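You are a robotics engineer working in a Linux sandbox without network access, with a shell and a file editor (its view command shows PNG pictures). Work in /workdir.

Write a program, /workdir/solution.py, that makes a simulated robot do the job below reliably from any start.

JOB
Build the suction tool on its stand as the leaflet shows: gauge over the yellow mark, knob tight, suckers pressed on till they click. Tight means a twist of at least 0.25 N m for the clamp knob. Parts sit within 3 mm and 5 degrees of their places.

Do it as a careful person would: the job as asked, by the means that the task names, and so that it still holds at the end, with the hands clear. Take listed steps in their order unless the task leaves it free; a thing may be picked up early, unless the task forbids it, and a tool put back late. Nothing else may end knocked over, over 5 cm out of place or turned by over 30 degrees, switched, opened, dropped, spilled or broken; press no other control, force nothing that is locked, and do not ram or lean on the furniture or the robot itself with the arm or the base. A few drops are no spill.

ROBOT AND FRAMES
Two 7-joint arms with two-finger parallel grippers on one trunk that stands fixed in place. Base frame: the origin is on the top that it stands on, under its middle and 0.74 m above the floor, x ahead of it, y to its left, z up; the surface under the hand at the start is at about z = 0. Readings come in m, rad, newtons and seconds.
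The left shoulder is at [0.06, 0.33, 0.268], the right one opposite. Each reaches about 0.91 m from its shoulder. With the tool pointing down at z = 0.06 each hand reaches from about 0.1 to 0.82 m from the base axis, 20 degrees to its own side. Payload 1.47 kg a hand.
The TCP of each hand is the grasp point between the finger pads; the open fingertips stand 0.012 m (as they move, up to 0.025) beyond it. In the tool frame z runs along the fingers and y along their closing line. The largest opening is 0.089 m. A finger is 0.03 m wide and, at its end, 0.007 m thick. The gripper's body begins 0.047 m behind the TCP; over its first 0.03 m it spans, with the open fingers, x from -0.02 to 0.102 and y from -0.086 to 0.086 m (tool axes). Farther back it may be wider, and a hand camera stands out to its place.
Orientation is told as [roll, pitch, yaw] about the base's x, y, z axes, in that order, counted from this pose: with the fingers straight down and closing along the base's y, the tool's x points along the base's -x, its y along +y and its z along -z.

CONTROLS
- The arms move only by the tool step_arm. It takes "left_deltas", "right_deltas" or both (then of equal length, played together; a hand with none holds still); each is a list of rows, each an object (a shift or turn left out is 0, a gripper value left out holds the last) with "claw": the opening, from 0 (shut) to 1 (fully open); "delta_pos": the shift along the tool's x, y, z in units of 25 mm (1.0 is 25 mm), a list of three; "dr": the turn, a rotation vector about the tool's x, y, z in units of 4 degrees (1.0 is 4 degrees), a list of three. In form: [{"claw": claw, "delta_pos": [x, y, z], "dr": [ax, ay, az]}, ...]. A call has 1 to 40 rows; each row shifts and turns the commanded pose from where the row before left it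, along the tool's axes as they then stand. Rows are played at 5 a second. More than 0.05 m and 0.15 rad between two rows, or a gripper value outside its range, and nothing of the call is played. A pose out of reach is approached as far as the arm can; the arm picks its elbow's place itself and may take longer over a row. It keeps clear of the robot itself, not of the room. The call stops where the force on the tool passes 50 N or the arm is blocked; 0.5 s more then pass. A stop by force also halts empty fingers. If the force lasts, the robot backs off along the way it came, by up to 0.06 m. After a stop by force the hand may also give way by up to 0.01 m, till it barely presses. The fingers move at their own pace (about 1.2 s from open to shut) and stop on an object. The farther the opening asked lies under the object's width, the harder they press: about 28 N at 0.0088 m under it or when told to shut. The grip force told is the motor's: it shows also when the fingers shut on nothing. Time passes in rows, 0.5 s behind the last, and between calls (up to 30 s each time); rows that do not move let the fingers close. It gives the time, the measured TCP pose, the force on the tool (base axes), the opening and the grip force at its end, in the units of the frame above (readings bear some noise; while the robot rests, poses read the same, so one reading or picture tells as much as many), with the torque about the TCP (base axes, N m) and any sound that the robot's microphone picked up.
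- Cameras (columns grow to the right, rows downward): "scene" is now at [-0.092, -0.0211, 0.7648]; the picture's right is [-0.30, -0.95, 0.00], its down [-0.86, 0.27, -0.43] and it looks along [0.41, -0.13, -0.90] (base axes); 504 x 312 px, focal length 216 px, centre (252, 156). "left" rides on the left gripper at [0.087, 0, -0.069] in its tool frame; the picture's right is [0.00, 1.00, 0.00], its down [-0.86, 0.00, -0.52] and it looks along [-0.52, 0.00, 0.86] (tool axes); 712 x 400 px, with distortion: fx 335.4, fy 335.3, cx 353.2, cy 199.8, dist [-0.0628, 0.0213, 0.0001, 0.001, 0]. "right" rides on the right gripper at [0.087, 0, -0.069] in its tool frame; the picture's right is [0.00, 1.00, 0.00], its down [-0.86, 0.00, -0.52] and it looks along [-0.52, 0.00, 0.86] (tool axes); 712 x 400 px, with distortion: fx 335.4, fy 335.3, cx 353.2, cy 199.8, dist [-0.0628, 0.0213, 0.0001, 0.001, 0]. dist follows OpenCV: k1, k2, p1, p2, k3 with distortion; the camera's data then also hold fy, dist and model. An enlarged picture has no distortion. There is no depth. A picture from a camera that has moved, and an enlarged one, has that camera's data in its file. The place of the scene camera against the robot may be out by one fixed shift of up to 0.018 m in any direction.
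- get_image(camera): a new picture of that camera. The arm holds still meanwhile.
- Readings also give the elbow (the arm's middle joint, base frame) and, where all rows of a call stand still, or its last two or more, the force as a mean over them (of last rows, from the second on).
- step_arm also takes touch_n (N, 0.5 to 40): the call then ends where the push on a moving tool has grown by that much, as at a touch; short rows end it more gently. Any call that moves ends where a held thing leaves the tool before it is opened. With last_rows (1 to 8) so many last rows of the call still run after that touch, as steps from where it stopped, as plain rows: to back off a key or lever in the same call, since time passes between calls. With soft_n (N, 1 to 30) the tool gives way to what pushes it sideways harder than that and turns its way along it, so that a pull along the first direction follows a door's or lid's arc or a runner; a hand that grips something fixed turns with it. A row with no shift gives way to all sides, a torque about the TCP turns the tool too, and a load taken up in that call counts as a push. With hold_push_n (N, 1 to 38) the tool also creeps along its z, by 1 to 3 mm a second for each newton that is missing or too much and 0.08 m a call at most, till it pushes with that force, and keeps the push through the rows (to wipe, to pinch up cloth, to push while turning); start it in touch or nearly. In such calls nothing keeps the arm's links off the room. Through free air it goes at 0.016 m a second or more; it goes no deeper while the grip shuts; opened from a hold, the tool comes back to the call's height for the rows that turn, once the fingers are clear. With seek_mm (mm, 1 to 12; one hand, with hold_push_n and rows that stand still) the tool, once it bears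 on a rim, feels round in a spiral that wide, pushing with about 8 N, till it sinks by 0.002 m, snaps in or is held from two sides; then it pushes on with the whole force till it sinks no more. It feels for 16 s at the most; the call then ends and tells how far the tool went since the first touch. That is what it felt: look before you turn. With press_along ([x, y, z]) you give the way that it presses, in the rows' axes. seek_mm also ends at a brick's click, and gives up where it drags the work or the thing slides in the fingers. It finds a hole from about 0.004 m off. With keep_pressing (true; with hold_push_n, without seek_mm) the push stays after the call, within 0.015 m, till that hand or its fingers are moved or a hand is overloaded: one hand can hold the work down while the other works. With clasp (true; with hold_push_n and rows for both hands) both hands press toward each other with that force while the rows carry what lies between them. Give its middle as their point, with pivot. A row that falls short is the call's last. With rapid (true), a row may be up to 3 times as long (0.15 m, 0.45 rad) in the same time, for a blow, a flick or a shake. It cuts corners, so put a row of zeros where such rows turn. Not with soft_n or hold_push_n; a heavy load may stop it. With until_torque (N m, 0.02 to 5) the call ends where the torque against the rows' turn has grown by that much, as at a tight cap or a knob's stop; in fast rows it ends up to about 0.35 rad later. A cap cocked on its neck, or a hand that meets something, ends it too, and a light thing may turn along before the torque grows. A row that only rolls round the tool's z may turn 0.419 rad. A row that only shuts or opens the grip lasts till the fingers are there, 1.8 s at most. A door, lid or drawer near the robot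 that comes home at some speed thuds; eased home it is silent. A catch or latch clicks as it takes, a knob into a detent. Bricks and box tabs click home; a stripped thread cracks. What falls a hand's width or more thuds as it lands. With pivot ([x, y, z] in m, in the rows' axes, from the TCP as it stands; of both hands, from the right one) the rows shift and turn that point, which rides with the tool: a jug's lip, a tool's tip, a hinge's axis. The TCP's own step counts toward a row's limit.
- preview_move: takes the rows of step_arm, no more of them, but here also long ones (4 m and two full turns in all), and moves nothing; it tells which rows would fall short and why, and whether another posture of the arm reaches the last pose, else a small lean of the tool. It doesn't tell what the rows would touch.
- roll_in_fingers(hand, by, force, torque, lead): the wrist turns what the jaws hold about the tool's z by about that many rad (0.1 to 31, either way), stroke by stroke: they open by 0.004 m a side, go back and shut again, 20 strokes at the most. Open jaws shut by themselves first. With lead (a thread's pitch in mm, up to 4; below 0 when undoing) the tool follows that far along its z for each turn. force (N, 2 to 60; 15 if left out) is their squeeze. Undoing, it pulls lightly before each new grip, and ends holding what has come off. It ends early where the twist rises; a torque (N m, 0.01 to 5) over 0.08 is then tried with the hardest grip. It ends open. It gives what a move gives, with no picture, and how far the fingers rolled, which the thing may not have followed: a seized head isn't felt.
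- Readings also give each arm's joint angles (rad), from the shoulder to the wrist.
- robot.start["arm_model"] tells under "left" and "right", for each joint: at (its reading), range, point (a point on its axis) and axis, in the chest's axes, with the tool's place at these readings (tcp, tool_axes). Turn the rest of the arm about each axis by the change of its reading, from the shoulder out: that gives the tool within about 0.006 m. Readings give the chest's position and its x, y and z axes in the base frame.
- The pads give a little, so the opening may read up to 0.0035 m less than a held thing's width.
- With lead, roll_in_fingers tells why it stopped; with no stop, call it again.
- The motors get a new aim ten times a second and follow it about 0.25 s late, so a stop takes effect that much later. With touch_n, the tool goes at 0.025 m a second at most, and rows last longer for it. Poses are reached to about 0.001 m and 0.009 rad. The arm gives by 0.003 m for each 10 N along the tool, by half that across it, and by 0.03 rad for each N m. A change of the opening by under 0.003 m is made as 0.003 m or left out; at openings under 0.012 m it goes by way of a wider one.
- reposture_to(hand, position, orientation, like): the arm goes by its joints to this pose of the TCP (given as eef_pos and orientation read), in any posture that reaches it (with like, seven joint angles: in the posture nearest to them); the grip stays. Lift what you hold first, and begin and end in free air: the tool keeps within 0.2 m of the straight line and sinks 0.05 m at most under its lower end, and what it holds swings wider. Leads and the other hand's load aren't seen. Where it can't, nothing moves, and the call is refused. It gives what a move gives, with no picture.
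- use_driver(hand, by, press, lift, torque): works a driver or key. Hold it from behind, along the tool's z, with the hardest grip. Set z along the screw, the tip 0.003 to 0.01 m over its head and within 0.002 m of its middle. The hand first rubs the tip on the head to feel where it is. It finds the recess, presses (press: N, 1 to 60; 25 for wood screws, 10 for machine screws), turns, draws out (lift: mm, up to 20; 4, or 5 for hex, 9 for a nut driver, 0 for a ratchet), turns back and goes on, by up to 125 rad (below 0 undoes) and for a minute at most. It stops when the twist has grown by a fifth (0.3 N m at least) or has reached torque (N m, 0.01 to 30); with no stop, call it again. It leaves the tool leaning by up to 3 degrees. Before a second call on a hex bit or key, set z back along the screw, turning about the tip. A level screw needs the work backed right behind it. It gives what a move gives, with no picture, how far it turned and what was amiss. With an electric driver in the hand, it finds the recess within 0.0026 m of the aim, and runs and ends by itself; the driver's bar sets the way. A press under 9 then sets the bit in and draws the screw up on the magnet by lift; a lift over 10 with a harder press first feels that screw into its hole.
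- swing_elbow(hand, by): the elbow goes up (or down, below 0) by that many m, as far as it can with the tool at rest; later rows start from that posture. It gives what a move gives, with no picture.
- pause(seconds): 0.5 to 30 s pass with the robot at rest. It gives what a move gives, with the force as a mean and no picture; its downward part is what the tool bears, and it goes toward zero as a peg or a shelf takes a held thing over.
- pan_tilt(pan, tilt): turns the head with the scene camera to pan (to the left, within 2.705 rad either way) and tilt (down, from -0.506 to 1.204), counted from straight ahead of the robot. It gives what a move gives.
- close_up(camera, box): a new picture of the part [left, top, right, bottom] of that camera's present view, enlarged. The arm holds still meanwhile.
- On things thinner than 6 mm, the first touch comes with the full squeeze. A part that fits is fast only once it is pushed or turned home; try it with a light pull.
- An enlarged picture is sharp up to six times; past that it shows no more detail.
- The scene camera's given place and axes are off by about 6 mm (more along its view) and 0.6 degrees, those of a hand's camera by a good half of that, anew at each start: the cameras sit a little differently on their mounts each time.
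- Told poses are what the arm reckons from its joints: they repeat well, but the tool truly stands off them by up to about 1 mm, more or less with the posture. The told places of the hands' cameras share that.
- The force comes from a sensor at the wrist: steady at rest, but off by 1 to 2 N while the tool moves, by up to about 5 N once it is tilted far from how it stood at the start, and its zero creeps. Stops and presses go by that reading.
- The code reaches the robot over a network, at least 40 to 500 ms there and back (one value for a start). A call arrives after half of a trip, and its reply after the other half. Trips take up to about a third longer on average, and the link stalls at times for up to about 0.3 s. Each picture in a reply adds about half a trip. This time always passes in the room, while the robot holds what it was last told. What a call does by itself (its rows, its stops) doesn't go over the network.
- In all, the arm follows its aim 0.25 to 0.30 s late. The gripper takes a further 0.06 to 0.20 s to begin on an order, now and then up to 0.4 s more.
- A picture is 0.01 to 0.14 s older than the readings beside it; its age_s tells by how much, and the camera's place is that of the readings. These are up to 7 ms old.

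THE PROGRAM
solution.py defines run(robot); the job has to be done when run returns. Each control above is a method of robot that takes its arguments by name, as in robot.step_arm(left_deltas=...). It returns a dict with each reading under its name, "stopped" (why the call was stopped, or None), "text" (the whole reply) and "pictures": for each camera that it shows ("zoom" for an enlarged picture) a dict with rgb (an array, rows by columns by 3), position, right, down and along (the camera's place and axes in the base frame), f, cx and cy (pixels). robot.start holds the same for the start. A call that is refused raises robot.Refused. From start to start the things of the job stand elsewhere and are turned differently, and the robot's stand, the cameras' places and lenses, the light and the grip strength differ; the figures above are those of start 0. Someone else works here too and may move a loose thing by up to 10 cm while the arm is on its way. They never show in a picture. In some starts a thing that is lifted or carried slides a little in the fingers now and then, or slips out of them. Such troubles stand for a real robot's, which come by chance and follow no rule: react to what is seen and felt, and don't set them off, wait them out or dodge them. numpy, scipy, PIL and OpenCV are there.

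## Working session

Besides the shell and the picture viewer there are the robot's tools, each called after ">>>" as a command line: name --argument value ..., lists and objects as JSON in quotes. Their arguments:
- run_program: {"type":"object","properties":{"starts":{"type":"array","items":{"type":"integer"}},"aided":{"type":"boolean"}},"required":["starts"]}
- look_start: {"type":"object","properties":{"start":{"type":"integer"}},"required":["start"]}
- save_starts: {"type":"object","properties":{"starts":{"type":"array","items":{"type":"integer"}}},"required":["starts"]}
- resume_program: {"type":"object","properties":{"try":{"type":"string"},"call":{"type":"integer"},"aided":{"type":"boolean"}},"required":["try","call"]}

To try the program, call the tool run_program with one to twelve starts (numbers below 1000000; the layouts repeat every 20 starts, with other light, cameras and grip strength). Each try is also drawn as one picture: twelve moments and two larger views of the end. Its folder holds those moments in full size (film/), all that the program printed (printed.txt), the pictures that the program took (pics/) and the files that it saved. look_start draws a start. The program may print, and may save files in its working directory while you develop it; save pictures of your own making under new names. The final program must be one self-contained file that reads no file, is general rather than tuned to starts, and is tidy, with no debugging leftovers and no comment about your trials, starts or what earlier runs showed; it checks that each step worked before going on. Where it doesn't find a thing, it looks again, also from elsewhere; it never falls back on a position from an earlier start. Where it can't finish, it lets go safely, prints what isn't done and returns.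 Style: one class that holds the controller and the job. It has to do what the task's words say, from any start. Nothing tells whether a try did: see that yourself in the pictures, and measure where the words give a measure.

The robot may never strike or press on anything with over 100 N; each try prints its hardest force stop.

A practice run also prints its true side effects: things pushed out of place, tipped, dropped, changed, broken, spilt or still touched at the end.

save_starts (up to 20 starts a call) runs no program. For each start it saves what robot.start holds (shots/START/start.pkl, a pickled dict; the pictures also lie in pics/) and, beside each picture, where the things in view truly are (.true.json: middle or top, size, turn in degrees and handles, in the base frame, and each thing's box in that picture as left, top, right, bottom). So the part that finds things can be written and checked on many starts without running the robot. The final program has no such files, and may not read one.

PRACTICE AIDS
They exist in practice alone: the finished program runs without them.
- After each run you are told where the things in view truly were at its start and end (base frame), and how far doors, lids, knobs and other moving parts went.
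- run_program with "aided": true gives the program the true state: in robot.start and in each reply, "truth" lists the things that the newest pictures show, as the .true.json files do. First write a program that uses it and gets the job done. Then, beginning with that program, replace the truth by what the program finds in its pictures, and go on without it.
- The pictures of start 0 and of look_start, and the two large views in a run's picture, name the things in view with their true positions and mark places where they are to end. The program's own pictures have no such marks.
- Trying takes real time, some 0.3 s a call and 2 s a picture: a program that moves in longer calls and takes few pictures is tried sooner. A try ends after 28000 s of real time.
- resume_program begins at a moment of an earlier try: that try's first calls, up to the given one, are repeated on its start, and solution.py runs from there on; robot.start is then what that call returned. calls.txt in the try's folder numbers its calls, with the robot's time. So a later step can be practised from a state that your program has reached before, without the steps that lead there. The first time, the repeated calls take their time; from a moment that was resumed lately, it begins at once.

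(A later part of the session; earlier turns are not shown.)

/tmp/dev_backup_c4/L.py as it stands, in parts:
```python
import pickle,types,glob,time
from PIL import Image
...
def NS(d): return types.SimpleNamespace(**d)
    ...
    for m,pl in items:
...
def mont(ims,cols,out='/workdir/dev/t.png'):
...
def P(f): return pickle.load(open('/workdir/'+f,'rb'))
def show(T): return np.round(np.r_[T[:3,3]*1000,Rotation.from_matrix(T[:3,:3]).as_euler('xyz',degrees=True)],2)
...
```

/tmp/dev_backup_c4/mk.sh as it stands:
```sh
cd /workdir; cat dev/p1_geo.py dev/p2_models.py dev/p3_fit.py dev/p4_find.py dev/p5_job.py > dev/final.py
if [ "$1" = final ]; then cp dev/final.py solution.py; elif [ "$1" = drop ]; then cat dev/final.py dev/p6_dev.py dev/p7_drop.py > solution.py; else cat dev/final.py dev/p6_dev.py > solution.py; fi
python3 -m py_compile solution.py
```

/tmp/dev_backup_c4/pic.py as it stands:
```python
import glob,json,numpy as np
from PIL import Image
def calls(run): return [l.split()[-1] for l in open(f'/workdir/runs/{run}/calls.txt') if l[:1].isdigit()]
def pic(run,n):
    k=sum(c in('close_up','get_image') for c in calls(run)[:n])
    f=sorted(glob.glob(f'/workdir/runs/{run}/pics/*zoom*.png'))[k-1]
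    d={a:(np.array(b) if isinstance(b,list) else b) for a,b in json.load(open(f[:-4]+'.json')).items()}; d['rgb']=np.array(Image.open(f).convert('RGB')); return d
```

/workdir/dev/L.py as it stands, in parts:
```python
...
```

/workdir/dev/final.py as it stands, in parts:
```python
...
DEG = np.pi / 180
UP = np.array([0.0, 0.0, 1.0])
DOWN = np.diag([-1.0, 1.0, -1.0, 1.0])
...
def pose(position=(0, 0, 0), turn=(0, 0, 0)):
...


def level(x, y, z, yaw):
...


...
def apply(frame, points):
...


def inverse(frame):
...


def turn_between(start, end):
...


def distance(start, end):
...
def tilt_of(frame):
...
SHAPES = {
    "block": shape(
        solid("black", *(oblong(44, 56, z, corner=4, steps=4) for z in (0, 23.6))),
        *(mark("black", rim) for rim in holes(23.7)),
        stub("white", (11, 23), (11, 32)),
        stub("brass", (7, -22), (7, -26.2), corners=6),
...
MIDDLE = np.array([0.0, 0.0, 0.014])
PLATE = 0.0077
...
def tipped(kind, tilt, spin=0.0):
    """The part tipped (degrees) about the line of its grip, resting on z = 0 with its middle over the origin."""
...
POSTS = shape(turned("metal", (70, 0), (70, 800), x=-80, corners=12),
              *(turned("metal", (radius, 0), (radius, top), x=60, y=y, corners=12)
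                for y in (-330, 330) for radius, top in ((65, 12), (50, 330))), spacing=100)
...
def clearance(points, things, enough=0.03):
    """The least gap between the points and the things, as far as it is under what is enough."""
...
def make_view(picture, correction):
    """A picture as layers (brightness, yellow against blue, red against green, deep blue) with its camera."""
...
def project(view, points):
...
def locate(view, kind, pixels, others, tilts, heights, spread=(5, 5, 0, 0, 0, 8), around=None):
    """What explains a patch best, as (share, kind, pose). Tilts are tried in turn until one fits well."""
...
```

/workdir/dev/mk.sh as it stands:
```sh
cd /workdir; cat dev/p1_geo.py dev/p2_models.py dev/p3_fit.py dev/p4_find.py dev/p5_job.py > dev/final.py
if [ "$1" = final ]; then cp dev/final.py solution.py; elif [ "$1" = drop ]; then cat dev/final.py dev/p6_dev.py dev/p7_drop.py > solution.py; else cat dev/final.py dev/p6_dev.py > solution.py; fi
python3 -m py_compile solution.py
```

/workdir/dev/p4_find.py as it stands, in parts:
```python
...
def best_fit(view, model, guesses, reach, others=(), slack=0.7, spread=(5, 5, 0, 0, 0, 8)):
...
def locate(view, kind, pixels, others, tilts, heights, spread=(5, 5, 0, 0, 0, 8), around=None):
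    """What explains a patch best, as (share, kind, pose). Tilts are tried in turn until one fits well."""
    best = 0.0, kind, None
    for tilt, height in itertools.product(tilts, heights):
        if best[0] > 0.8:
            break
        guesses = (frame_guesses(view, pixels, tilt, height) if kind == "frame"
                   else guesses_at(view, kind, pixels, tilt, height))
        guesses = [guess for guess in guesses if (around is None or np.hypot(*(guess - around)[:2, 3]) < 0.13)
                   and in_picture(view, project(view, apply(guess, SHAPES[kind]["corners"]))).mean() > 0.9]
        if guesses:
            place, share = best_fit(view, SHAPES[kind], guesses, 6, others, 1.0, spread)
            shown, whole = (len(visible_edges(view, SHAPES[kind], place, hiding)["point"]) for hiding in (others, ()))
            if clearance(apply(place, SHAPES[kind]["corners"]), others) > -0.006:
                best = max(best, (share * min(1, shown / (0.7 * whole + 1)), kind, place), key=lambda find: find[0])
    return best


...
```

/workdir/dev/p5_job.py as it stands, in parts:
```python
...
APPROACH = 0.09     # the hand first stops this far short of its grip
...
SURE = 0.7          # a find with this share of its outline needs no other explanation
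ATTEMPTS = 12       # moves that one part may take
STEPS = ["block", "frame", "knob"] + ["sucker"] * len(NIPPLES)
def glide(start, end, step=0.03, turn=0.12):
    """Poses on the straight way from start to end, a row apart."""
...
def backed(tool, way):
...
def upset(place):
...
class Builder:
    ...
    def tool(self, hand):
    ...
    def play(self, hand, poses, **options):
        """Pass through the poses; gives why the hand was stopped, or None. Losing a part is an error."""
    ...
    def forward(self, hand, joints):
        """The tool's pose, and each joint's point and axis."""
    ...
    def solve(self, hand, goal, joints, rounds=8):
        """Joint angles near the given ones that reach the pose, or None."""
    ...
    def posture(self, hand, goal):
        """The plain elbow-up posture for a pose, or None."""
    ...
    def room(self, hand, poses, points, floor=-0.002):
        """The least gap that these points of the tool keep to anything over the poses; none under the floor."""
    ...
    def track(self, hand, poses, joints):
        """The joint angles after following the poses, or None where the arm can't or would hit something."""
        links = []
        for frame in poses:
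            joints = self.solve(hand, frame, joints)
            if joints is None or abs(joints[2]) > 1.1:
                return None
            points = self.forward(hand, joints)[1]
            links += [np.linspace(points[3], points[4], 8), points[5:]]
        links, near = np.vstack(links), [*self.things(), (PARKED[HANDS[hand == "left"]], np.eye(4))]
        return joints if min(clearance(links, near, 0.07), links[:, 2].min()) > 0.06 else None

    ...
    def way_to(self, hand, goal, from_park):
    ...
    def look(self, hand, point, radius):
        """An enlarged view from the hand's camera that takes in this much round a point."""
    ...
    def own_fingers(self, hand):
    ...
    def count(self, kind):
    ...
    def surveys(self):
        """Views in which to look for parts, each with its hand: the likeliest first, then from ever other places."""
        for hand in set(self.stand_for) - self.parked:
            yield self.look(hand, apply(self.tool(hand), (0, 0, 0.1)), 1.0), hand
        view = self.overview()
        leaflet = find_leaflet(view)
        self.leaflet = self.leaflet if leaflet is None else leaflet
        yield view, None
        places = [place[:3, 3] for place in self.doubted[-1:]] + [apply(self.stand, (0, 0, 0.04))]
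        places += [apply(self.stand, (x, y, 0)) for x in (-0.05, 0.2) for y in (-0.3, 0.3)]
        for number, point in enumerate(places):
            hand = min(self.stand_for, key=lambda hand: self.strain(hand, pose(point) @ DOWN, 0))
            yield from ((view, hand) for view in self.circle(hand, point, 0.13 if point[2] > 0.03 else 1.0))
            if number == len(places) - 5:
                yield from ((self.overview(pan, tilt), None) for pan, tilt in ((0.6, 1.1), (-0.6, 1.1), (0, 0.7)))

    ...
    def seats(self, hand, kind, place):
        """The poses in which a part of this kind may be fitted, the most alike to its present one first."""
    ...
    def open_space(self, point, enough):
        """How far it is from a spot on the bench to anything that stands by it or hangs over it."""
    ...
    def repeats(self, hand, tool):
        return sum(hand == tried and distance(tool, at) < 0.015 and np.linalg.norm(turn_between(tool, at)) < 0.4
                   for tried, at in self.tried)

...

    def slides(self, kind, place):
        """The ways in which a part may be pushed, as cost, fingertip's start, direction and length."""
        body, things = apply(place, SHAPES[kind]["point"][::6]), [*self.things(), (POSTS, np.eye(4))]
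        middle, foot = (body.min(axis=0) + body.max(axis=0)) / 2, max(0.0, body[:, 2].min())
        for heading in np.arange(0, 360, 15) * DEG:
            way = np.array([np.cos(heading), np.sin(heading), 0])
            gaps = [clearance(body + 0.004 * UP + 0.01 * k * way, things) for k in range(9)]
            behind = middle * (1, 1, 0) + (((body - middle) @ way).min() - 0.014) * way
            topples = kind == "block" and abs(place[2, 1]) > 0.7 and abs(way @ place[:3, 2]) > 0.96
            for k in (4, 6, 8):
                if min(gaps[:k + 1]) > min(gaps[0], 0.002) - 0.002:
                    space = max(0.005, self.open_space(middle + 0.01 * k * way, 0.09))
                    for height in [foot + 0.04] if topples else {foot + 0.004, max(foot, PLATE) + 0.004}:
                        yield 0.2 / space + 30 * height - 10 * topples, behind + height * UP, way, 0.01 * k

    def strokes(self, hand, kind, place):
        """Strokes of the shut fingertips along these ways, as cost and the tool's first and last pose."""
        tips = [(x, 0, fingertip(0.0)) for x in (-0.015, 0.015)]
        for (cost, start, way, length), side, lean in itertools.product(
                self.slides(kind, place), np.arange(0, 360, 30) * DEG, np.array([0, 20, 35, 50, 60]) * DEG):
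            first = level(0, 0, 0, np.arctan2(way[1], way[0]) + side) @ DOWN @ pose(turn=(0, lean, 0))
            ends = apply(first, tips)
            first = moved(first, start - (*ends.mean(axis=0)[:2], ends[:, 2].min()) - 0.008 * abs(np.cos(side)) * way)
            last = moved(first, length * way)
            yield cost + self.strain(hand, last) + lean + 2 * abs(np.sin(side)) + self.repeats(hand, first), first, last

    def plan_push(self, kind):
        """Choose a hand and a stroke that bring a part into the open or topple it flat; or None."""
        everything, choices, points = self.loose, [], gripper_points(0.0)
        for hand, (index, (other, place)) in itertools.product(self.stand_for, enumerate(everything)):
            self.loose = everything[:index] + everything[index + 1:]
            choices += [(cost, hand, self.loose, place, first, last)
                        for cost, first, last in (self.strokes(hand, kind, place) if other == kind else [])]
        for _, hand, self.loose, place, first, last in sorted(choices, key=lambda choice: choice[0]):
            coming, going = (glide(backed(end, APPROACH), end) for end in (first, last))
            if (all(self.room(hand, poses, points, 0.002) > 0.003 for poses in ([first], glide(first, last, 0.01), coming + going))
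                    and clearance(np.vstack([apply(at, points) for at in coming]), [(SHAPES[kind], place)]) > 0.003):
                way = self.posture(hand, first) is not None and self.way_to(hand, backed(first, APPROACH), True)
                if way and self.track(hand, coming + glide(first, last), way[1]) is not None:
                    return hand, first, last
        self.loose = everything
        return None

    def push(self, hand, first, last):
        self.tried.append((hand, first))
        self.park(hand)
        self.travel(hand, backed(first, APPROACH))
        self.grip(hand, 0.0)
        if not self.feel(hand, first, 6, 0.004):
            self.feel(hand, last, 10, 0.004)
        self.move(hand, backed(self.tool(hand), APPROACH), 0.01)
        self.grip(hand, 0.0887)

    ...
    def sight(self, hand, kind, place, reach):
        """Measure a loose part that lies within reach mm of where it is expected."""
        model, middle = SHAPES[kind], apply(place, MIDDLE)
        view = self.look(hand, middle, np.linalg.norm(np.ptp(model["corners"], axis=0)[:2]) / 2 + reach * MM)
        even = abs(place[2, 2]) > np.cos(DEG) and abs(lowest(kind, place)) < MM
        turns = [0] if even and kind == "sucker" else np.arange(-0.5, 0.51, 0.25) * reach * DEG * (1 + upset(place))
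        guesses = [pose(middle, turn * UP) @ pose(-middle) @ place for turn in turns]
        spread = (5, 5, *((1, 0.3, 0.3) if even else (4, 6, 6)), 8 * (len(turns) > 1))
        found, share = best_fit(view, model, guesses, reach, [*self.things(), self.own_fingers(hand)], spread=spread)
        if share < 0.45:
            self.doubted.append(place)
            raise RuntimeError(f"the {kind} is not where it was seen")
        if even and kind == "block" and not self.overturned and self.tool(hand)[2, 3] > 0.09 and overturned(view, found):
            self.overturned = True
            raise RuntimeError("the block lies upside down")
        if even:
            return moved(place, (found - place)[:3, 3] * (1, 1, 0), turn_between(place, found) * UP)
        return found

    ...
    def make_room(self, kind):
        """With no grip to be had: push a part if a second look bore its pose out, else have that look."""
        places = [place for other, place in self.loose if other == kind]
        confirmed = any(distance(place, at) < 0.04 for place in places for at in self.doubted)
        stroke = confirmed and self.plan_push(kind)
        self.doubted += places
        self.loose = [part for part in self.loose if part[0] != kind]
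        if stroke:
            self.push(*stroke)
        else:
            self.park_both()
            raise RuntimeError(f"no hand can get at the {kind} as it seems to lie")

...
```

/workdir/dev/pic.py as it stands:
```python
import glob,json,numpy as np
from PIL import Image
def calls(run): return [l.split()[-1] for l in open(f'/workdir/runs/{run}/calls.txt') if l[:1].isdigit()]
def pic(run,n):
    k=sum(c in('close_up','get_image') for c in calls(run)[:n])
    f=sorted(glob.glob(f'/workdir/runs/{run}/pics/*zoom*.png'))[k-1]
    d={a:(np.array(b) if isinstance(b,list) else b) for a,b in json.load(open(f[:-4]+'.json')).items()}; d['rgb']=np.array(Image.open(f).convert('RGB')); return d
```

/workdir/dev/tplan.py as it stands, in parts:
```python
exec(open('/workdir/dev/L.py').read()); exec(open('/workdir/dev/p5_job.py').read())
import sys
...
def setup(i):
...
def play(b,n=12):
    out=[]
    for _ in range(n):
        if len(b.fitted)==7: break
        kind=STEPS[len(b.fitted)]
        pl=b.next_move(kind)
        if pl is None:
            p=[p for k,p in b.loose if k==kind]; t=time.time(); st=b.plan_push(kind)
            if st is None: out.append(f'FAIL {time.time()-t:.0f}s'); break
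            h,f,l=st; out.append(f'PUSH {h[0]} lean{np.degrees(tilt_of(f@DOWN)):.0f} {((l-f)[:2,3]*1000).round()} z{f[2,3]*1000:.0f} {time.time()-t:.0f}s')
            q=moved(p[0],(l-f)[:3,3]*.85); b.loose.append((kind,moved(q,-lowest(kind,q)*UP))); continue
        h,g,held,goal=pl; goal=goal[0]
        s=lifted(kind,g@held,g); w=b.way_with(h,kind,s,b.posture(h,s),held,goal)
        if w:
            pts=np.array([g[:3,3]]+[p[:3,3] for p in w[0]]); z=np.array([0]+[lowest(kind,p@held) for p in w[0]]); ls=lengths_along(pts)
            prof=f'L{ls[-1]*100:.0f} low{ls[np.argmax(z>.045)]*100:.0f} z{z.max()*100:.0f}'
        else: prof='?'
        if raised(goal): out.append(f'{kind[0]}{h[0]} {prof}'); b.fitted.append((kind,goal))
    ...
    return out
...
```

```bash
cd /workdir && grep -n -B3 -A4 '^DROP ' runs/027_start12/log.txt | cut -c1-260; n=$(grep -n '!! carry there is no' runs/027_start4/log.txt | sed -n 2p | cut -d: -f1); sed -n "$((n-22)),$((n+12))p" runs/027_start4/log.txt | grep -v ' fit ' | cut -c1-200
```

```text
183-   #129 step r t=342.3 n=3  [173.0 -75.6 40.4 0.1 0.0 -44.8] F=[-0.1, 0.0, -2.0] T=[-0.01, 0.0, 0.0] w=0.056/27.5 q3,7=0.387,-1.344 
184-<< lift True  cpu 0.0
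185-   #130 step r t=350.4 n=36  [301.4 -134.4 148.5 -0.4 -0.1 45.4] F=[-0.1, 0.0, -1.3] T=[-0.01, -0.01, 0.0] w=0.056/27.6 q3,7=-0.387,-3.063 
186:DROP block [21.3 -41.9 122.3 0.4 0.1 0.2]
187-   #131 step r t=352.1 n=3  [301.5 -134.4 148.5 -0.4 -0.1 45.3] F=[-0.2, -0.1, -0.3] T=[0.02, -0.01, 0.0] w=0.0757/0.1 q3,7=-0.386,-3.063 
188-   #132 step r t=353.8 n=5  [301.5 -134.4 148.6 -0.4 -0.1 45.3] F=[-0.1, -0.1, -0.1] T=[0.01, 0.0, 0.0] w=0.0757/0.0 q3,7=-0.386,-3.063 
189-DROPPED at [222.0, -360.0, 12.0] [-0.065, -0.052, 0.012] tilt 0
190-!! work_on dev drop
   #506 repo r t=1336.5 n=0  [249.8 -226.9 630.2 -0.2 0.1 -151.1] F=[0.6, 0.1, -0.4] T=[0.0, 0.09, 0.0] w=0.0884/0.1 q3,7=0.017,-0.016 
   #507 step r t=1337.9 n=3  [249.8 -226.8 630.1 -0.2 0.0 -151.1] F=[0.6, 0.0, -0.2] T=[0.01, 0.09, 0.0] w=0.0884/0.0 q3,7=0.017,-0.016 
   #508 repo r t=1341.3 n=0  [305.6 -195.7 339.8 0.1 -0.2 -126.3] F=[0.4, 0.3, -0.1] T=[-0.03, 0.07, -0.01] w=0.0884/0.1 q3,7=0.003,-0.436 
   #509 step r t=1352.0 n=39  [410.1 -267.0 95.7 -0.2 42.7 -145.5] F=[0.4, 0.8, -1.4] T=[0.0, -0.08, -0.05] w=0.0884/0.1 q3,7=-1.717,0.506 
   #510 step r t=1354.0 n=3  [410.0 -267.0 95.9 -0.1 42.6 -145.5] F=[0.4, 0.8, -1.3] T=[-0.01, -0.07, -0.05] w=0.0544/0.0 q3,7=-1.714,0.504 
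<< sight [484.3 -215.9 11.3 -4.6 83.3 -149.6] ERR [0.5, -0.2, -1.0] tilt 83.4 true tilt 84 cpu 0.3
   #512 step r t=1356.1 n=3  [438.3 -247.6 58.4 -0.7 42.0 -145.3] F=[0.4, 0.6, -1.5] T=[0.04, -0.09, -0.04] w=0.0544/0.0 q3,7=-1.857,0.646 
<< sight [484.2 -216.0 12.2 -11.5 83.2 -156.5] ERR [0.4, -0.3, -0.1] tilt 83.4 true tilt 84 cpu 0.3
   #514 step r t=1357.8 n=1  [443.6 -246.4 55.5 -2.0 41.7 -146.2] F=[0.4, 1.2, -1.5] T=[-0.04, -0.09, -0.09] w=0.0544/0.2 q3,7=-1.864,0.641 
   #515 step r t=1359.0 n=1  [442.8 -245.8 55.0 -1.9 41.7 -146.7] F=[0.4, 0.8, -1.3] T=[-0.01, -0.07, -0.06] w=0.0544/0.0 q3,7=-1.864,0.658 
   #516 step r t=1361.6 n=9 {'touch_n': 6} [460.7 -233.4 29.9 -1.9 41.7 -146.7] F=[0.5, 1.0, -1.4] T=[-0.02, -0.07, -0.06] w=0.0544/0.1 q3,7=-1.932,0.712 
<< sight [483.9 -216.1 14.5 -55.0 81.5 159.8] ERR [0.1, -0.4, 1.7] tilt 85.1 true tilt 84 cpu 0.2
   #518 step r t=1365.0 n=3  [460.4 -233.3 30.3 -1.9 41.7 -146.2] F=[0.3, 1.3, -1.2] T=[-0.05, -0.09, -0.09] w=0.0215/15.7 q3,7=-1.934,0.7 
<< pick [11.2 0.0 31.2 180.0 -41.5 180.0]  cpu 2.7
>> lift (right,sucker)
   #519 step r t=1367.0 n=6  [444.7 -244.5 53.1 -1.9 41.7 -146.2] F=[0.3, 1.1, -1.7] T=[-0.02, -0.09, -0.09] w=0.0215/15.5 q3,7=-1.871,0.649 
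<< lift True  cpu 0.0
>> set_down (right,sucker)
>> carry (right,sucker)
!! carry there is no clear way for the sucker
!! set_down there is no clear way for the sucker
!! work_on there is no clear way for the sucker
>> let_go ()
   #520 step r t=1399.2 n=40 {'touch_n': 3} [445.0 -244.4 30.3 -1.9 41.7 -146.2] F=[0.2, 0.9, -0.9] T=[-0.01, -0.09, -0.06] w=0.0215/15.6 q3,7=-1.951,0.667 stopped in row 7 (right hand): the force on 
   #521 step r t=1401.0 n=3  [445.0 -244.4 30.3 -1.9 41.7 -146.2] F=[0.1, 1.0, -1.2] T=[-0.03, -0.1, -0.09] w=0.0359/0.1 q3,7=-1.951,0.667 
   #522 step r t=1403.6 n=9  [417.9 -263.9 159.8 -1.9 41.6 -146.2] F=[0.4, 1.2, -1.7] T=[-0.01, -0.13, -0.09] w=0.0359/0.0 q3,7=-1.372,0.264 
   #523 step r t=1405.8 n=3  [417.7 -263.9 159.6 -1.9 41.7 -146.2] F=[0.5, 1.1, -1.9] T=[0.0, -0.13, -0.08] w=0.0888/0.1 q3,7=-1.375,0.265 
<< let_go   cpu 0.0
>> work_on (sucker)
<< note_parts  pic524 right su(617,-176,0) su(469,-227,84) ODD sucker[0.446, -0.266, 0.014] tilt 84 cpu 0.6
<< next_move (right,[445.3 -244.0 29.8 180.0 -42.5 35.2],[9.5 0.0 32.8 180.0 -41.5 180.0],([420.6 -251.0 0.0 0.0 0.0 -135.1]))  cpu 1.2
>> pick (right,sucker)
```

```bash
cd /workdir && cat > /tmp/k3.py <<'E'
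exec(open('/workdir/dev/tplan.py').read())
b=setup(4); print(b.arms['right']['range'])
def T(x,y,z,r,p,w): return pose(np.array([x,y,z])/1000,Rotation.from_euler('xyz',[r,p,w],degrees=True).as_rotvec())@DOWN
s=T(305.6,-195.7,339.8,0.1,-0.2,-126.3); g=T(410.1,-267.0,95.7,-0.2,42.7,-145.5)
q=b.posture('right',s); print(q.round(2)); print(b.posture('right',g).round(2))
b.loose=[]
w=b.way_to('right',g,True)
for k,p in enumerate(w[0]):
    q=b.solve('right',p,q)
    if k%4==0: print(show(p@DOWN).round(),q.round(2),b.forward('right',q)[1][3].round(2))
E
python3 /tmp/k3.py; grep -h -o 'q3,7=[-0-9.]*' runs/02[4-7]*/log.txt | cut -d= -f2 | python3 -c "
import sys,numpy as np
a=np.abs(np.array([float(x) for x in sys.stdin])); print(len(a),[(t,int((a>t).sum())) for t in (.5,.8,1.1,1.5,2)])"
```

```text
[[-3.05433  3.05433]
 [-2.02458  2.05949]
 [-3.05433  3.05433]
 [-0.05236  3.15905]
 [-3.05433  3.05433]
 [-1.65806  3.10669]
 [-3.05433  3.05433]]
[ 0.5  -0.67  0.    2.3  -0.    1.51 -0.43]
[ 1.29 -0.69 -1.28  3.07  0.51 -0.39 -1.27]
[ 306. -196.  321.    0.    0. -127.] [ 0.5  -0.69  0.    2.37  0.    1.46 -0.43] [-0.07 -0.4   0.53]
[ 306. -196.  246.    0.    0. -127.] [ 0.5  -0.69  0.    2.58  0.    1.25 -0.43] [-0.07 -0.4   0.53]
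[ 306. -196.  171.    0.    0. -127.] [ 0.5  -0.61  0.    2.76  0.    1.   -0.43] [-0.05 -0.39  0.54]
[ 306. -196.   96.    0.    0. -127.] [ 0.5  -0.43  0.    2.88  0.    0.69 -0.43] [-0.01 -0.37  0.56]
[ 370. -199.   96.   -0.   11. -132.] [ 0.5  -0.31 -0.14  2.84  0.11  0.44 -0.57] [ 0.03 -0.35  0.56]
[ 455. -202.   96.   -0.   25. -138.] [ 0.82 -0.09 -0.47  2.7   0.79  0.17 -1.15] [ 0.09 -0.33  0.56]
[ 426. -251.   96.   -0.   39. -144.] [ 0.88 -0.24 -0.63  2.75  1.95  0.13 -2.34] [ 0.07 -0.37  0.56]
6798 [(0.5, 680), (0.8, 252), (1.1, 122), (1.5, 105), (2, 44)]
```

```bash
cd /workdir && grep -n -E 'note_parts|^<< next_move|^!! work|DROPPED|fit sucker' runs/027_start1/log.txt | awk -F: '$1>395' | grep -v -E 'share 0\.[89]' | cut -c1-215 | sed -n 1,48p
```

```text
421:<< note_parts  pic284 right kn(423,-400,0) su(515,-246,0) su(210,-183,0) su(241,-135,0) su(489,-136,0) ODD sucker[0.241, -0.134, 0.015] tilt 6 ODD p knob[0.413, -0.144, 0.011] tilt 180 cpu 0.2
422:<< next_move (right,[423.0 -400.4 29.9 180.0 0.0 -22.0],[0.0 -0.0 29.9 180.0 0.0 90.0],([346.8 -77.3 84.0 0.0 0.0 -59.8]))  cpu 0.3
478:<< note_parts  pic325 None su(241,-136,0) su(517,-247,0) su(489,-136,0) su(210,-184,0) ODD sucker[0.241, -0.134, 0.015] tilt 6 cpu 2.2
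479:<< next_move (left,[241.2 -135.8 34.7 180.0 0.0 -120.0],[-0.0 0.0 34.7 -180.0 0.0 -180.0],([280.8 -59.4 88.0 0.0 0.0 90.3]))  cpu 0.7
484:      fit sucker pic329 [240.9 -134.1 0.4 0.2 -0.1 60.0] d=[0.2, -0.4, 0.4] share 0.66
487:      fit sucker pic331 [241.0 -134.3 1.5 0.2 -0.1 60.0] d=[-0.7, -0.9, 1.5] share 0.61
491:      fit sucker pic334 [240.6 -134.0 1.4 0.2 -0.2 60.0] d=[-0.8, -1.0, 1.4] share 0.42
494:!! work_on the sucker is not where it was seen
501:<< note_parts  pic338 left su(209,-182,0) su(490,-138,0) su(241,-134,0) su(517,-247,0) ODD sucker[0.241, -0.134, 0.015] tilt 6 cpu 0.2
502:<< next_move (right,[517.4 -247.1 34.7 180.0 0.0 15.0],[-0.0 0.0 34.7 -180.0 0.0 -180.0],([364.7 -142.5 88.0 0.0 0.0 -149.7]))  cpu 0.7
518:      fit sucker pic351 [514.1 -246.6 0.3 -0.0 -0.2 -165.0] d=[0.3, -0.3, 0.3] share 0.79
529:DROPPED at [30.0, 56.0, 107.0] [0.365, -0.138, 0.107] tilt 22
530:!! work_on dev drop
537:<< note_parts  pic361 right su(362,-141,15) su(209,-183,0) su(240,-135,0) su(490,-138,0) ODD sucker[0.241, -0.134, 0.015] tilt 6 ODD sucker[0.365, -0.138, 0.107] tilt 22 cpu 1.6
538:<< next_move (right,[363.6 -136.5 123.2 -179.7 1.5 74.3],[-4.3 0.0 34.1 180.0 13.8 180.0],([421.7 -250.3 0.0 0.0 0.0 -164.8]))  cpu 1.0
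556:      fit sucker pic375 [364.2 -144.0 93.3 0.8 -20.3 -100.6] d=[0.7, 0.0, -0.7] share 0.78
573:<< note_parts  pic382 right su(422,-249,0) su(251,-138,84) su(209,-183,0) su(490,-138,0) ODD sucker[0.241, -0.134, 0.015] tilt 6 ODD sucker[0.365, -0.138, 0.107] tilt 22 cpu 1.7
574:<< next_move (left,[226.6 -128.0 30.4 180.0 28.6 157.4],[-14.1 -0.0 28.6 -180.0 55.4 -180.0],([223.2 -102.5 0.0 0.0 0.0 135.2]))  cpu 1.0
582:      fit sucker pic389 [265.5 -152.9 11.2 3.0 -74.6 -44.4] d=[-1.6, 1.4, -0.9] share 0.30
585:!! work_on the sucker is not where it was seen
592:<< note_parts  pic393 left su(231,-128,84) su(210,-182,0) su(425,-252,0) su(490,-138,0) ODD sucker[0.241, -0.134, 0.015] tilt 6 ODD sucker[0.365, -0.138, 0.107] tilt 22 cpu 3.1
593:<< next_move (right,[253.9 -140.2 30.4 180.0 28.6 -28.8],[-14.1 -0.0 28.6 180.0 55.4 180.0],([173.0 95.3 0.0 0.0 0.0 165.2]))  cpu 0.8
601:      fit sucker pic400 [222.2 -115.0 12.2 -5.0 -73.8 133.3] d=[5.5, -2.3, 0.2] share 0.42
604:!! work_on the sucker is not where it was seen
611:<< note_parts  pic404 right su(222,-185,84) su(251,-139,84) su(425,-252,0) su(490,-138,0) ODD sucker[0.241, -0.134, 0.015] tilt 6 ODD sucker[0.365, -0.138, 0.107] tilt 22 cpu 2.5
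612:<< next_move (right,[228.1 -127.4 30.4 180.0 28.6 152.5],[-14.1 0.0 28.6 -180.0 55.4 -180.0],([347.9 -374.3 0.0 0.0 0.0 -104.8]))  cpu 1.0
620:      fit sucker pic411 [275.1 -142.0 8.0 3.4 -76.6 -3.0] d=[3.4, 1.1, -4.1] share 0.42
623:!! work_on the sucker is not where it was seen
630:<< note_parts  pic415 right su(231,-128,84) su(201,-174,84) su(426,-251,0) su(490,-138,0) ODD sucker[0.241, -0.134, 0.015] tilt 6 ODD sucker[0.365, -0.138, 0.107] tilt 22 cpu 3.6
631:<< next_move (right,[221.8 -194.7 29.8 180.0 42.5 -45.2],[-9.5 0.0 32.8 -180.0 41.5 -180.0],([347.9 -374.3 0.0 0.0 0.0 105.2]))  cpu 0.7
639:      fit sucker pic422 [177.5 -166.1 11.7 2.3 -83.0 158.5] d=[-0.9, -3.2, -0.3] share 0.29
642:!! work_on the sucker is not where it was seen
649:<< note_parts  pic426 right su(246,-141,72) su(217,-190,72) su(426,-251,0) su(490,-138,0) ODD sucker[0.241, -0.134, 0.015] tilt 6 ODD sucker[0.365, -0.138, 0.107] tilt 22 cpu 4.1
650:<< next_move (left,[228.9 -114.9 27.4 -180.0 -57.7 -57.2],[0.8 0.0 36.4 180.0 -13.8 180.0],([223.2 -102.5 0.0 0.0 0.0 75.2]))  cpu 2.3
659:      fit sucker pic434 [256.0 -146.6 9.7 1.7 55.2 143.7] d=[-3.1, 3.6, 1.2] share 0.52
662:      fit sucker pic436 [252.8 -144.5 5.8 0.6 42.7 140.9] d=[-2.1, 1.4, -3.9] share 0.32
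665:!! work_on the sucker is not where it was seen
672:<< note_parts  pic440 left su(242,-135,0) su(210,-182,0) su(426,-251,0) su(490,-138,0) ODD sucker[0.241, -0.134, 0.015] tilt 6 ODD sucker[0.365, -0.138, 0.107] tilt 22 cpu 0.1
673:<< next_move (right,[426.0 -251.1 34.7 180.0 0.0 14.8],[0.0 0.0 34.7 -180.0 0.0 -180.0],([364.7 -142.5 88.0 0.0 0.0 -149.7]))  cpu 0.7
734:<< note_parts  pic486 None su(241,-136,0) su(210,-184,0) su(489,-136,0) ODD sucker[0.241, -0.134, 0.015] tilt 6 cpu 2.1
735:<< next_move (left,[241.2 -135.8 34.7 -180.0 0.0 -120.0],[0.0 0.0 34.7 180.0 0.0 180.0],([280.8 -59.4 88.0 0.0 0.0 90.3]))  cpu 0.6
740:      fit sucker pic490 [241.0 -134.3 0.6 0.2 -0.1 60.0] d=[-1.0, -0.6, 0.6] share 0.66
743:      fit sucker pic492 [240.7 -134.3 1.4 0.2 -0.1 60.0] d=[-1.0, -0.7, 1.4] share 0.60
749:      fit sucker pic497 [240.7 -134.0 1.7 0.2 -0.2 60.0] d=[-1.3, -2.0, 1.7] share 0.44
752:!! work_on the sucker is not where it was seen
759:<< note_parts  pic501 left su(209,-183,0) su(490,-138,0) su(242,-134,0) ODD sucker[0.241, -0.134, 0.015] tilt 6 cpu 0.2
760:<< next_move (right,[489.9 -137.8 34.7 180.0 0.0 -0.3],[0.0 0.0 34.7 180.0 0.0 180.0],([412.5 -94.2 88.0 0.0 0.0 -164.7]))  cpu 0.6
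788:DROPPED at [15.0, 91.0, 14.0] [0.401, -0.152, 0.014] tilt 84
```

```bash
cd /workdir && cat > /tmp/v.py <<'E'
exec(open('/workdir/dev/L.py').read()); exec(open('/workdir/dev/pic.py').read())
R=P('runs/027_start1/rec.pkl'); r=[x for x in R if x['n']==400][0]
p=pic('027_start1',400); corr=inverse(make_view(p,np.eye(4))['told'])@r['camera']
ims=[]
for n in (382,404,415,426):
    p=pic('027_start1',n); v=make_view(p,corr)
    its=[(SHAPES['sucker'],level(.241,-.134,0,0)),(SHAPES['sucker'],level(.21,-.183,0,0))]
    ims.append(p['rgb'])
    for m,pl in its:
        px=project(v,apply(pl,MIDDLE)); 
        print(n,px.round(),round(distance(v['camera'],pl),2),[(t,round(locate(v,'sucker',px,[],[t],[0])[0],2)) for t in (0,84,71.5,180)])
mont(ims,2)
E
python3 /tmp/v.py
```

```text
382 [150. 347.] 0.33 [(0, np.float64(0.5)), (84, np.float64(0.62)), (71.5, np.float64(0.59)), (180, np.float64(0.49))]
382 [208. 390.] 0.34 [(0, 0.0), (84, 0.0), (71.5, 0.0), (180, 0.0)]
404 [355. 136.] 0.27 [(0, np.float64(0.71)), (84, np.float64(0.76)), (71.5, np.float64(0.7)), (180, np.float64(0.43))]
404 [427. 139.] 0.28 [(0, np.float64(0.75)), (84, np.float64(0.79)), (71.5, np.float64(0.71)), (180, np.float64(0.39))]
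415 [351. 135.] 0.27 [(0, np.float64(0.72)), (84, np.float64(0.85)), (71.5, np.float64(0.78)), (180, np.float64(0.44))]
415 [278. 131.] 0.27 [(0, np.float64(0.8)), (84, np.float64(0.83)), (71.5, np.float64(0.75)), (180, np.float64(0.44))]
426 [289. 114.] 0.29 [(0, np.float64(0.71)), (84, np.float64(0.66)), (71.5, np.float64(0.76)), (180, np.float64(0.38))]
426 [356. 105.] 0.27 [(0, np.float64(0.71)), (84, np.float64(0.67)), (71.5, np.float64(0.72)), (180, np.float64(0.38))]
```

View /workdir/dev/t.png

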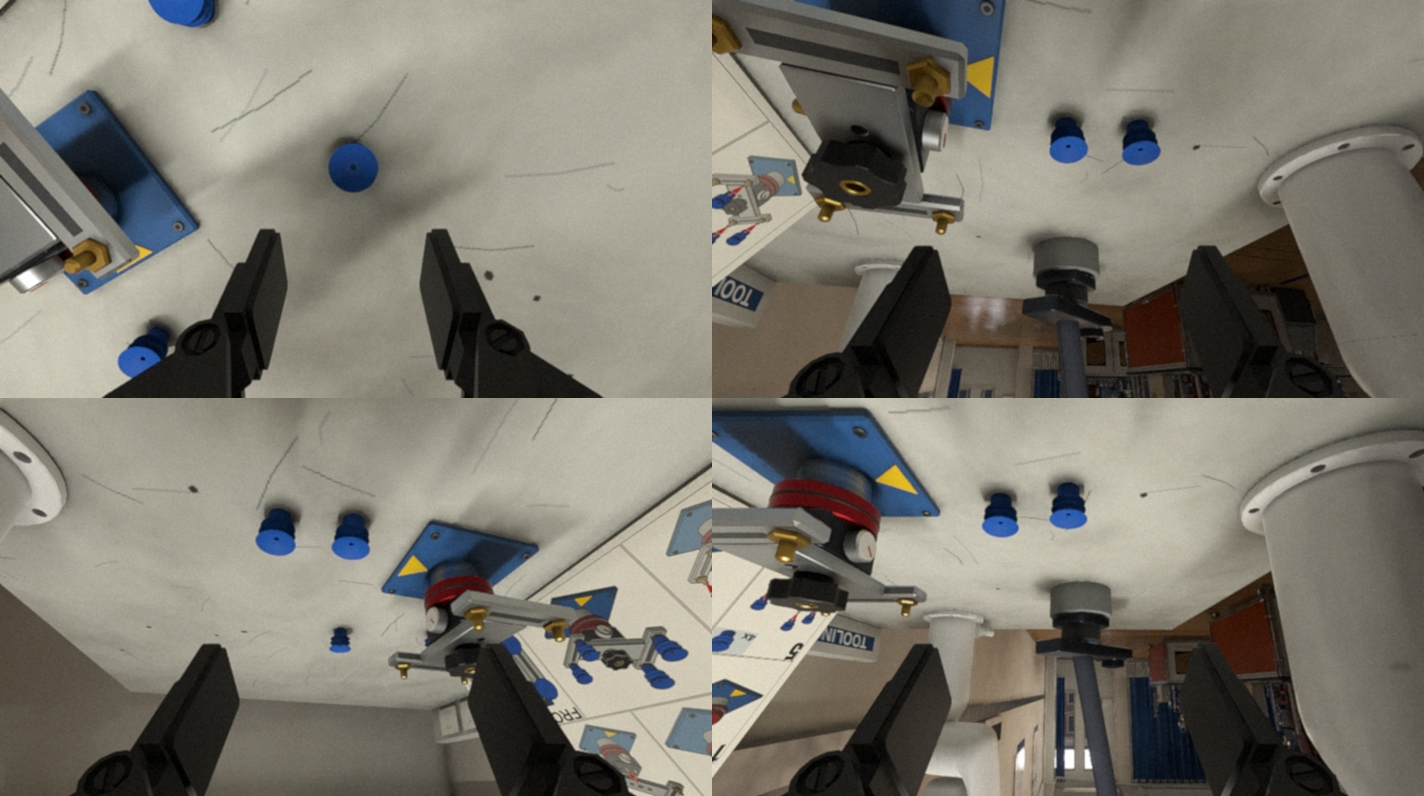

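```bash
cd /workdir && python3 - <<'E'
def sub(f,a,b,n=1):
    s=open(f).read(); assert s.count(a)>=1,(f,a); assert n!=1 or s.count(a)==1,(f,a,s.count(a)); open(f,'w').write(s.replace(a,b))
j='dev/p5_job.py'; f='dev/p4_find.py'
sub(f,'''            if clearance(apply(place, SHAPES[kind]["corners"]), others) > -0.006:
                best = max(best, (share * min(1, shown / (0.7 * whole + 1)), kind, place), key=lambda find: find[0])
''','''            share *= min(1, shown / (0.7 * whole + 1))
            if share > best[0] + 0.1 * (tilt > 0 and best[2] is not None and tilt_of(best[2]) < DEG):
                best = (share, kind, place) if clearance(apply(place, SHAPES[kind]["corners"]), others) > -0.006 else best
''')
sub(f,'''    """What explains a patch best, as (share, kind, pose). Tilts are tried in turn until one fits well."""''',
'''    """What explains a patch best, as (share, kind, pose).

    Tilts are tried in turn until one fits well. From some sides a lying part has the outline of an upright one,
    so a tilt has to fit clearly better than standing does.
    """''')
sub(j,'''        for hand in set(self.stand_for) - self.parked:
            yield self.look(hand, apply(self.tool(hand), (0, 0, 0.1)), 1.0), hand
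''','''        for hand in set(self.stand_for) - self.parked:
            if not upset(self.tool(hand) @ DOWN):
                yield self.look(hand, apply(self.tool(hand), (0, 0, 0.1)), 1.0), hand
''')
sub(j,'''        links = []
        for frame in poses:
            joints = self.solve(hand, frame, joints)
            if joints is None or abs(joints[2]) > 1.1:
                return None
''','''        links, swing, bend = [], max(1.1, abs(joints[2]) + 0.5), min(0.35, joints[5] - 0.15)
        for frame in poses:
            joints = self.solve(hand, frame, joints)
            if joints is None or abs(joints[2]) > swing or joints[5] < bend:
                return None
''')
sub(j,'''        """The joint angles after following the poses, or None where the arm can't or would hit something."""''',
'''        """The joint angles after following the poses; None if the arm can't, would fold up or would hit something."""''')
sub(j,'''        return sum(hand == tried and distance(tool, at) < 0.015 and np.linalg.norm(turn_between(tool, at)) < 0.4
                   for tried, at in self.tried)''','''        """The cost of coming again with this hand, and more so in the same turn, to where it has been before."""
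        return sum(1 + (np.linalg.norm(turn_between(tool, at)) < 0.4)
                   for tried, at in self.tried if hand == tried and distance(tool, at) < 0.025)''')
sub(j,'ATTEMPTS = 12 ','ATTEMPTS = 16 ')
s=open(j).read()
a=s.index('        spread = (5, 5, *((1, 0.3, 0.3) if even'); b=s.index('        if share < 0.45:')
s=s[:a]+'''        others, spin = [*self.things(), self.own_fingers(hand)], 8 * (len(turns) > 1)
        found, share = best_fit(view, model, guesses, reach, others, spread=(5, 5, 1, 0.3, 0.3, spin)) if even else (None, 0)
        if share < 0.6:
            tilted, better = best_fit(view, model, guesses, reach, others, spread=(5, 5, 4, 6, 6, spin))
            if better > share + 0.1:
                found, share, even = tilted, better, False
'''+s[b:]
a=s.index('    def slides(self'); b=s.index('    def strokes(self')
s=s[:a]+'''    def slides(self, kind, place, tight):
        """The ways in which a part may be pushed, as cost, fingertip's start, direction and length.

        In a tight spot it may be pushed off its middle and higher up, and may brush past things.
        """
        body, things = apply(place, SHAPES[kind]["point"][::6]), [*self.things(), (POSTS, np.eye(4))]
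        middle, foot = (body.min(axis=0) + body.max(axis=0)) / 2, max(0.0, body[:, 2].min())
        core = middle + (body - middle) * (0.4 if tight else 1) + 0.004 * UP
        heights = {foot + (0.014 if tight else 0.004), max(foot, PLATE) + 0.004}
        for heading, aside in itertools.product(np.arange(0, 360, 15) * DEG, (-0.01, 0, 0.01) if tight else (0,)):
            way = np.array([np.cos(heading), np.sin(heading), 0])
            gaps = [clearance(core + 0.01 * k * way, things) for k in range(9)]
            behind = middle * (1, 1, 0) + (((body - middle) @ way).min() - 0.011) * way + aside * np.cross(UP, way)
            topples = kind == "block" and abs(place[2, 1]) > 0.7 and abs(way @ place[:3, 2]) > 0.96
            for k in (2, 4) if tight else (4, 6, 8):
                if min(gaps[:k + 1]) > min(gaps[0], 0.002) - 0.002:
                    space = max(0.005, self.open_space(middle + 0.01 * k * way, 0.09))
                    for height in [foot + 0.04] if topples else heights:
                        cost = 0.2 / space + 30 * (height - 10 * abs(aside) * -1) - 10 * topples - 0.1 * k
                        yield cost, behind + height * UP, way, 0.01 * k

'''.replace("30 * (height - 10 * abs(aside) * -1)","30 * height + 100 * abs(aside)")+s[b:]
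s=s.replace('def strokes(self, hand, kind, place):','def strokes(self, hand, slides):').replace("                self.slides(kind, place), np.arange(0, 360, 30)","                slides, np.arange(0, 360, 30)")
s=s.replace('def plan_push(self, kind):','def plan_push(self, kind, tight):')
s=s.replace('''            choices += [(cost, hand, self.loose, place, first, last)
                        for cost, first, last in (self.strokes(hand, kind, place) if other == kind else [])]''','''            slides = self.slides(kind, place, tight) if other == kind else []
            choices += [(cost, hand, self.loose, place, first, last) for cost, first, last in self.strokes(hand, slides)]''')
s=s.replace('''            coming, going = (glide(backed(end, APPROACH), end) for end in (first, last))
            if (all(self.room(hand, poses, points, 0.002) > 0.003 for poses in ([first], glide(first, last, 0.01), coming + going))
                    and clearance(np.vstack([apply(at, points) for at in coming]), [(SHAPES[kind], place)]) > 0.003):
''','''            if self.room(hand, [first], points, 0.002) < 0.0015:
                continue
            coming, going = (glide(backed(end, APPROACH), end, 0.01) for end in (first, last))
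            if (self.room(hand, coming + glide(first, last, 0.01) + going, points, 0.002) > (0.0015 if tight else 0.003)
                    and clearance(np.vstack([apply(at, points) for at in coming]), [(SHAPES[kind], place)]) > 0.002):
''')
s=s.replace("stroke = confirmed and self.plan_push(kind)","stroke = confirmed and (self.plan_push(kind, tight=False) or self.plan_push(kind, tight=True))")
open(j,'w').write(s)
sub('dev/tplan.py','st=b.plan_push(kind)','st=b.plan_push(kind,False) or (out.append("tight") or b.plan_push(kind,True))')
E
cat > dev/ttop.py <<'E'
exec(open('/workdir/dev/tplan.py').read())
rng=np.random.default_rng(int(sys.argv[1]))
for k in range(int(sys.argv[2])):
    i=rng.integers(20); b=setup(i); kind='sucker'
    for kd in STEPS[:6]: b.fitted.append((kd,b.seats('left',kd,level(*rng.uniform(-1,1,2),0,0))[0]))
    b.loose=[]; tilt=[0,90][k%2]; z=[.084,PLATE][int(sys.argv[3])]
    while True:
        x,y=(rng.uniform(-.018,.018),rng.uniform(-.065,.065)) if z>.05 else rng.uniform(-.048,.048,2)
        p=b.stand@level(x,y,z+2e-4,rng.uniform(0,6.28))@tipped(kind,tilt)
        if clearance(apply(p,SHAPES[kind]['point']),b.things())>0: break
    b.loose.append((kind,p)); t=time.time()
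    print(i,tilt,(np.array([x,y,z])*1000).round(),'|'.join(play(b,1)),round(time.time()-t),flush=True)
E
(timeout 550 python3 dev/ttop.py 1 14 0 > /tmp/a.txt 2>&1 & timeout 550 python3 dev/ttop.py 2 14 1 > /tmp/b.txt 2>&1; wait); cat /tmp/a.txt /tmp/b.txt
```

```text
9 0 [-9. 33. 84.] tight|PUSH r lean0 [-17. -10.] z112 13s 17
10 90 [ 4. 54. 84.] tight|PUSH r lean35 [ 28. -28.] z127 14s 16
14 0 [ 7. 37. 84.] tight|PUSH l lean35 [ 28. -28.] z127 17s 21
10 90 [ -8. -37.  84.] tight|PUSH r lean0 [-19.  -5.] z113 10s 12
16 0 [-9. 35. 84.] sr L13 low2 z14 1
16 90 [ 3. 44. 84.] tight|PUSH r lean35 [ 20. -35.] z127 9s 11
11 0 [ 3. 54. 84.] MOVE r lean42>42 L30 low2 z14 5
7 90 [ -4. -35.  84.] tight|PUSH r lean0 [-19.   5.] z113 8s 10
11 0 [-7. 65. 84.] sr L12 low2 z14 0
7 90 [ 4. 47. 84.] tight|PUSH r lean35 [-20. -35.] z127 11s 13
1 0 [  3. -44.  84.] PUSH r lean20 [  0. -40.] z116 6s 10
12 90 [16. 39. 84.] MOVE r lean7>13 L35 low2 z12 65
13 0 [  4. -61.  84.] sr L22 low4 z13 1
16 90 [ -3. -54.  84.] tight|PUSH r lean35 [-28.  28.] z127 9s 12
16 0 [45. 18.  8.] MOVE r lean55>55 L22 low0 z3 18
5 90 [-44.  19.   8.] PUSH l lean35 [ 57. -57.] z40 9s 12
5 0 [ 32. -38.   8.] PUSH r lean60 [-16.  58.] z37 11s 22
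17 90 [ 27. -47.   8.] PUSH r lean60 [-57. -57.] z37 13s 15
9 0 [ 44. -42.   8.] MOVE l lean55>55 L18 low0 z3 6
0 90 [-40. -24.   8.] tight|PUSH l lean50 [ 39. -10.] z39 20s 23
0 0 [-37.  45.   8.] MOVE r lean55>55 L16 low0 z3 5
7 90 [ 37. -37.   8.] PUSH r lean50 [-77. -21.] z39 7s 9
3 0 [-21.  45.   8.] MOVE r lean55>55 L18 low0 z3 5
1 90 [ 47. -24.   8.] PUSH r lean50 [-21.  77.] z39 14s 16
11 0 [-42. -20.   8.] tight|PUSH r lean60 [39. 10.] z37 37s 43
8 90 [-43.   2.   8.] tight|PUSH r lean35 [20. 35.] z40 26s 28
7 0 [40. 40.  8.] MOVE r lean55>55 ? 5
8 90 [40. 30.  8.] PUSH r lean60 [-69.  40.] z37 4s 6
```

```bash
cd /workdir && sed -i 's/self.feel(hand, last, 10, 0.004)/self.feel(hand, last, 7, 0.004)/' dev/p5_job.py && sh dev/mk.sh drop; for r in 9 4; do n=$(grep -n '!! pick the right arm fell' runs/027_start$r/log.txt | head -1 | cut -d: -f1); sed -n "$((n-9)),$((n))p" runs/027_start$r/log.txt | grep -v ' fit ' | cut -c1-190; done
```

```text
>> work_on (sucker)
<< note_parts  pic545 right su(454,-239,84) su(617,-176,0) ODD sucker[0.446, -0.266, 0.014] tilt 84 cpu 0.5
<< next_move (right,[428.0 -257.4 27.7 -180.0 -56.3 35.6],[4.6 -0.0 35.1 -180.0 -27.7 -180.0],([395.8 -275.7 0.0 0.0 0.0 -165.1]))  cpu 1.1
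>> pick (right,sucker)
   #546 step r t=1489.4 n=10  [403.1 -277.0 450.8 -0.9 41.9 -145.3] F=[0.5, 0.7, -1.8] T=[0.04, -0.11, -0.06] w=0.0888/0.0 q3,7=-0.565,0.129 
   #547 repo r t=1492.0 n=0  [249.8 -226.4 630.1 0.0 0.3 -151.2] F=[1.1, 0.4, -0.3] T=[-0.06, 0.16, 0.0] w=0.0888/0.0 q3,7=0.005,-0.005 
   #548 step r t=1493.5 n=3  [249.6 -226.5 629.9 -0.1 0.3 -151.2] F=[0.9, 0.1, -0.2] T=[-0.01, 0.13, 0.0] w=0.0888/0.0 q3,7=0.003,-0.005 
   #549 repo r t=1496.7 n=0  [305.6 -196.2 339.6 0.0 0.2 -121.4] F=[0.7, 0.4, -0.3] T=[-0.05, 0.12, 0.0] w=0.0888/0.1 q3,7=0.002,-0.527 
   #550 step r t=1505.8 n=40  [367.3 -301.0 182.4 0.5 56.0 -143.7] F=[0.0, 1.1, -1.8] T=[0.06, -0.18, -0.13] w=0.0888/0.1 q3,7=-1.712,-0.319 
!! pick the right arm fell short: out of reachsed: invalid option -- '9'
Usage: sed [OPTION]... {script-only-if-no-other-script} [input-file]...

  -n, --quiet, --silent
                 suppress automatic printing of pattern space
      --debug
                 annotate program execution
  -e script, --expression=script
                 add the script to the commands to be executed
  -f script-file, --file=script-file
                 add the contents of script-file to the commands to be executed
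  --follow-symlinks
                 follow symlinks when processing in place
  -i[SUFFIX], --in-place[=SUFFIX]
                 edit files in place (makes backup if SUFFIX supplied)
  -l N, --line-length=N
                 specify the desired line-wrap length for the 'l' command
  --posix
                 disable all GNU extensions.
  -E, -r, --regexp-extended
                 use extended regular expressions in the script
                 (for portability use POSIX -E).
  -s, --separate
                 consider files as separate rather than as a single,
                 continuous long stream.
      --sandbox
                 operate in sandbox mode (disable e/r/w commands).
  -u, --unbuffered
                 load minimal amounts of data from the input files and flush
                 the output buffers more often
  -z, --null-data
                 separate lines by NUL characters
      --help     display this help and exit
      --version  output version information and exit

If no -e, --expression, -f, or --file option is given, then the first
non-option argument is taken as the sed script to interpret.  All
remaining arguments are names of input files; if no input files are
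specified, then the standard input is read.

GNU sed home page: <https://www.gnu.org/software/sed/>.
General help using GNU software: <https://www.gnu.org/gethelp/>.
```

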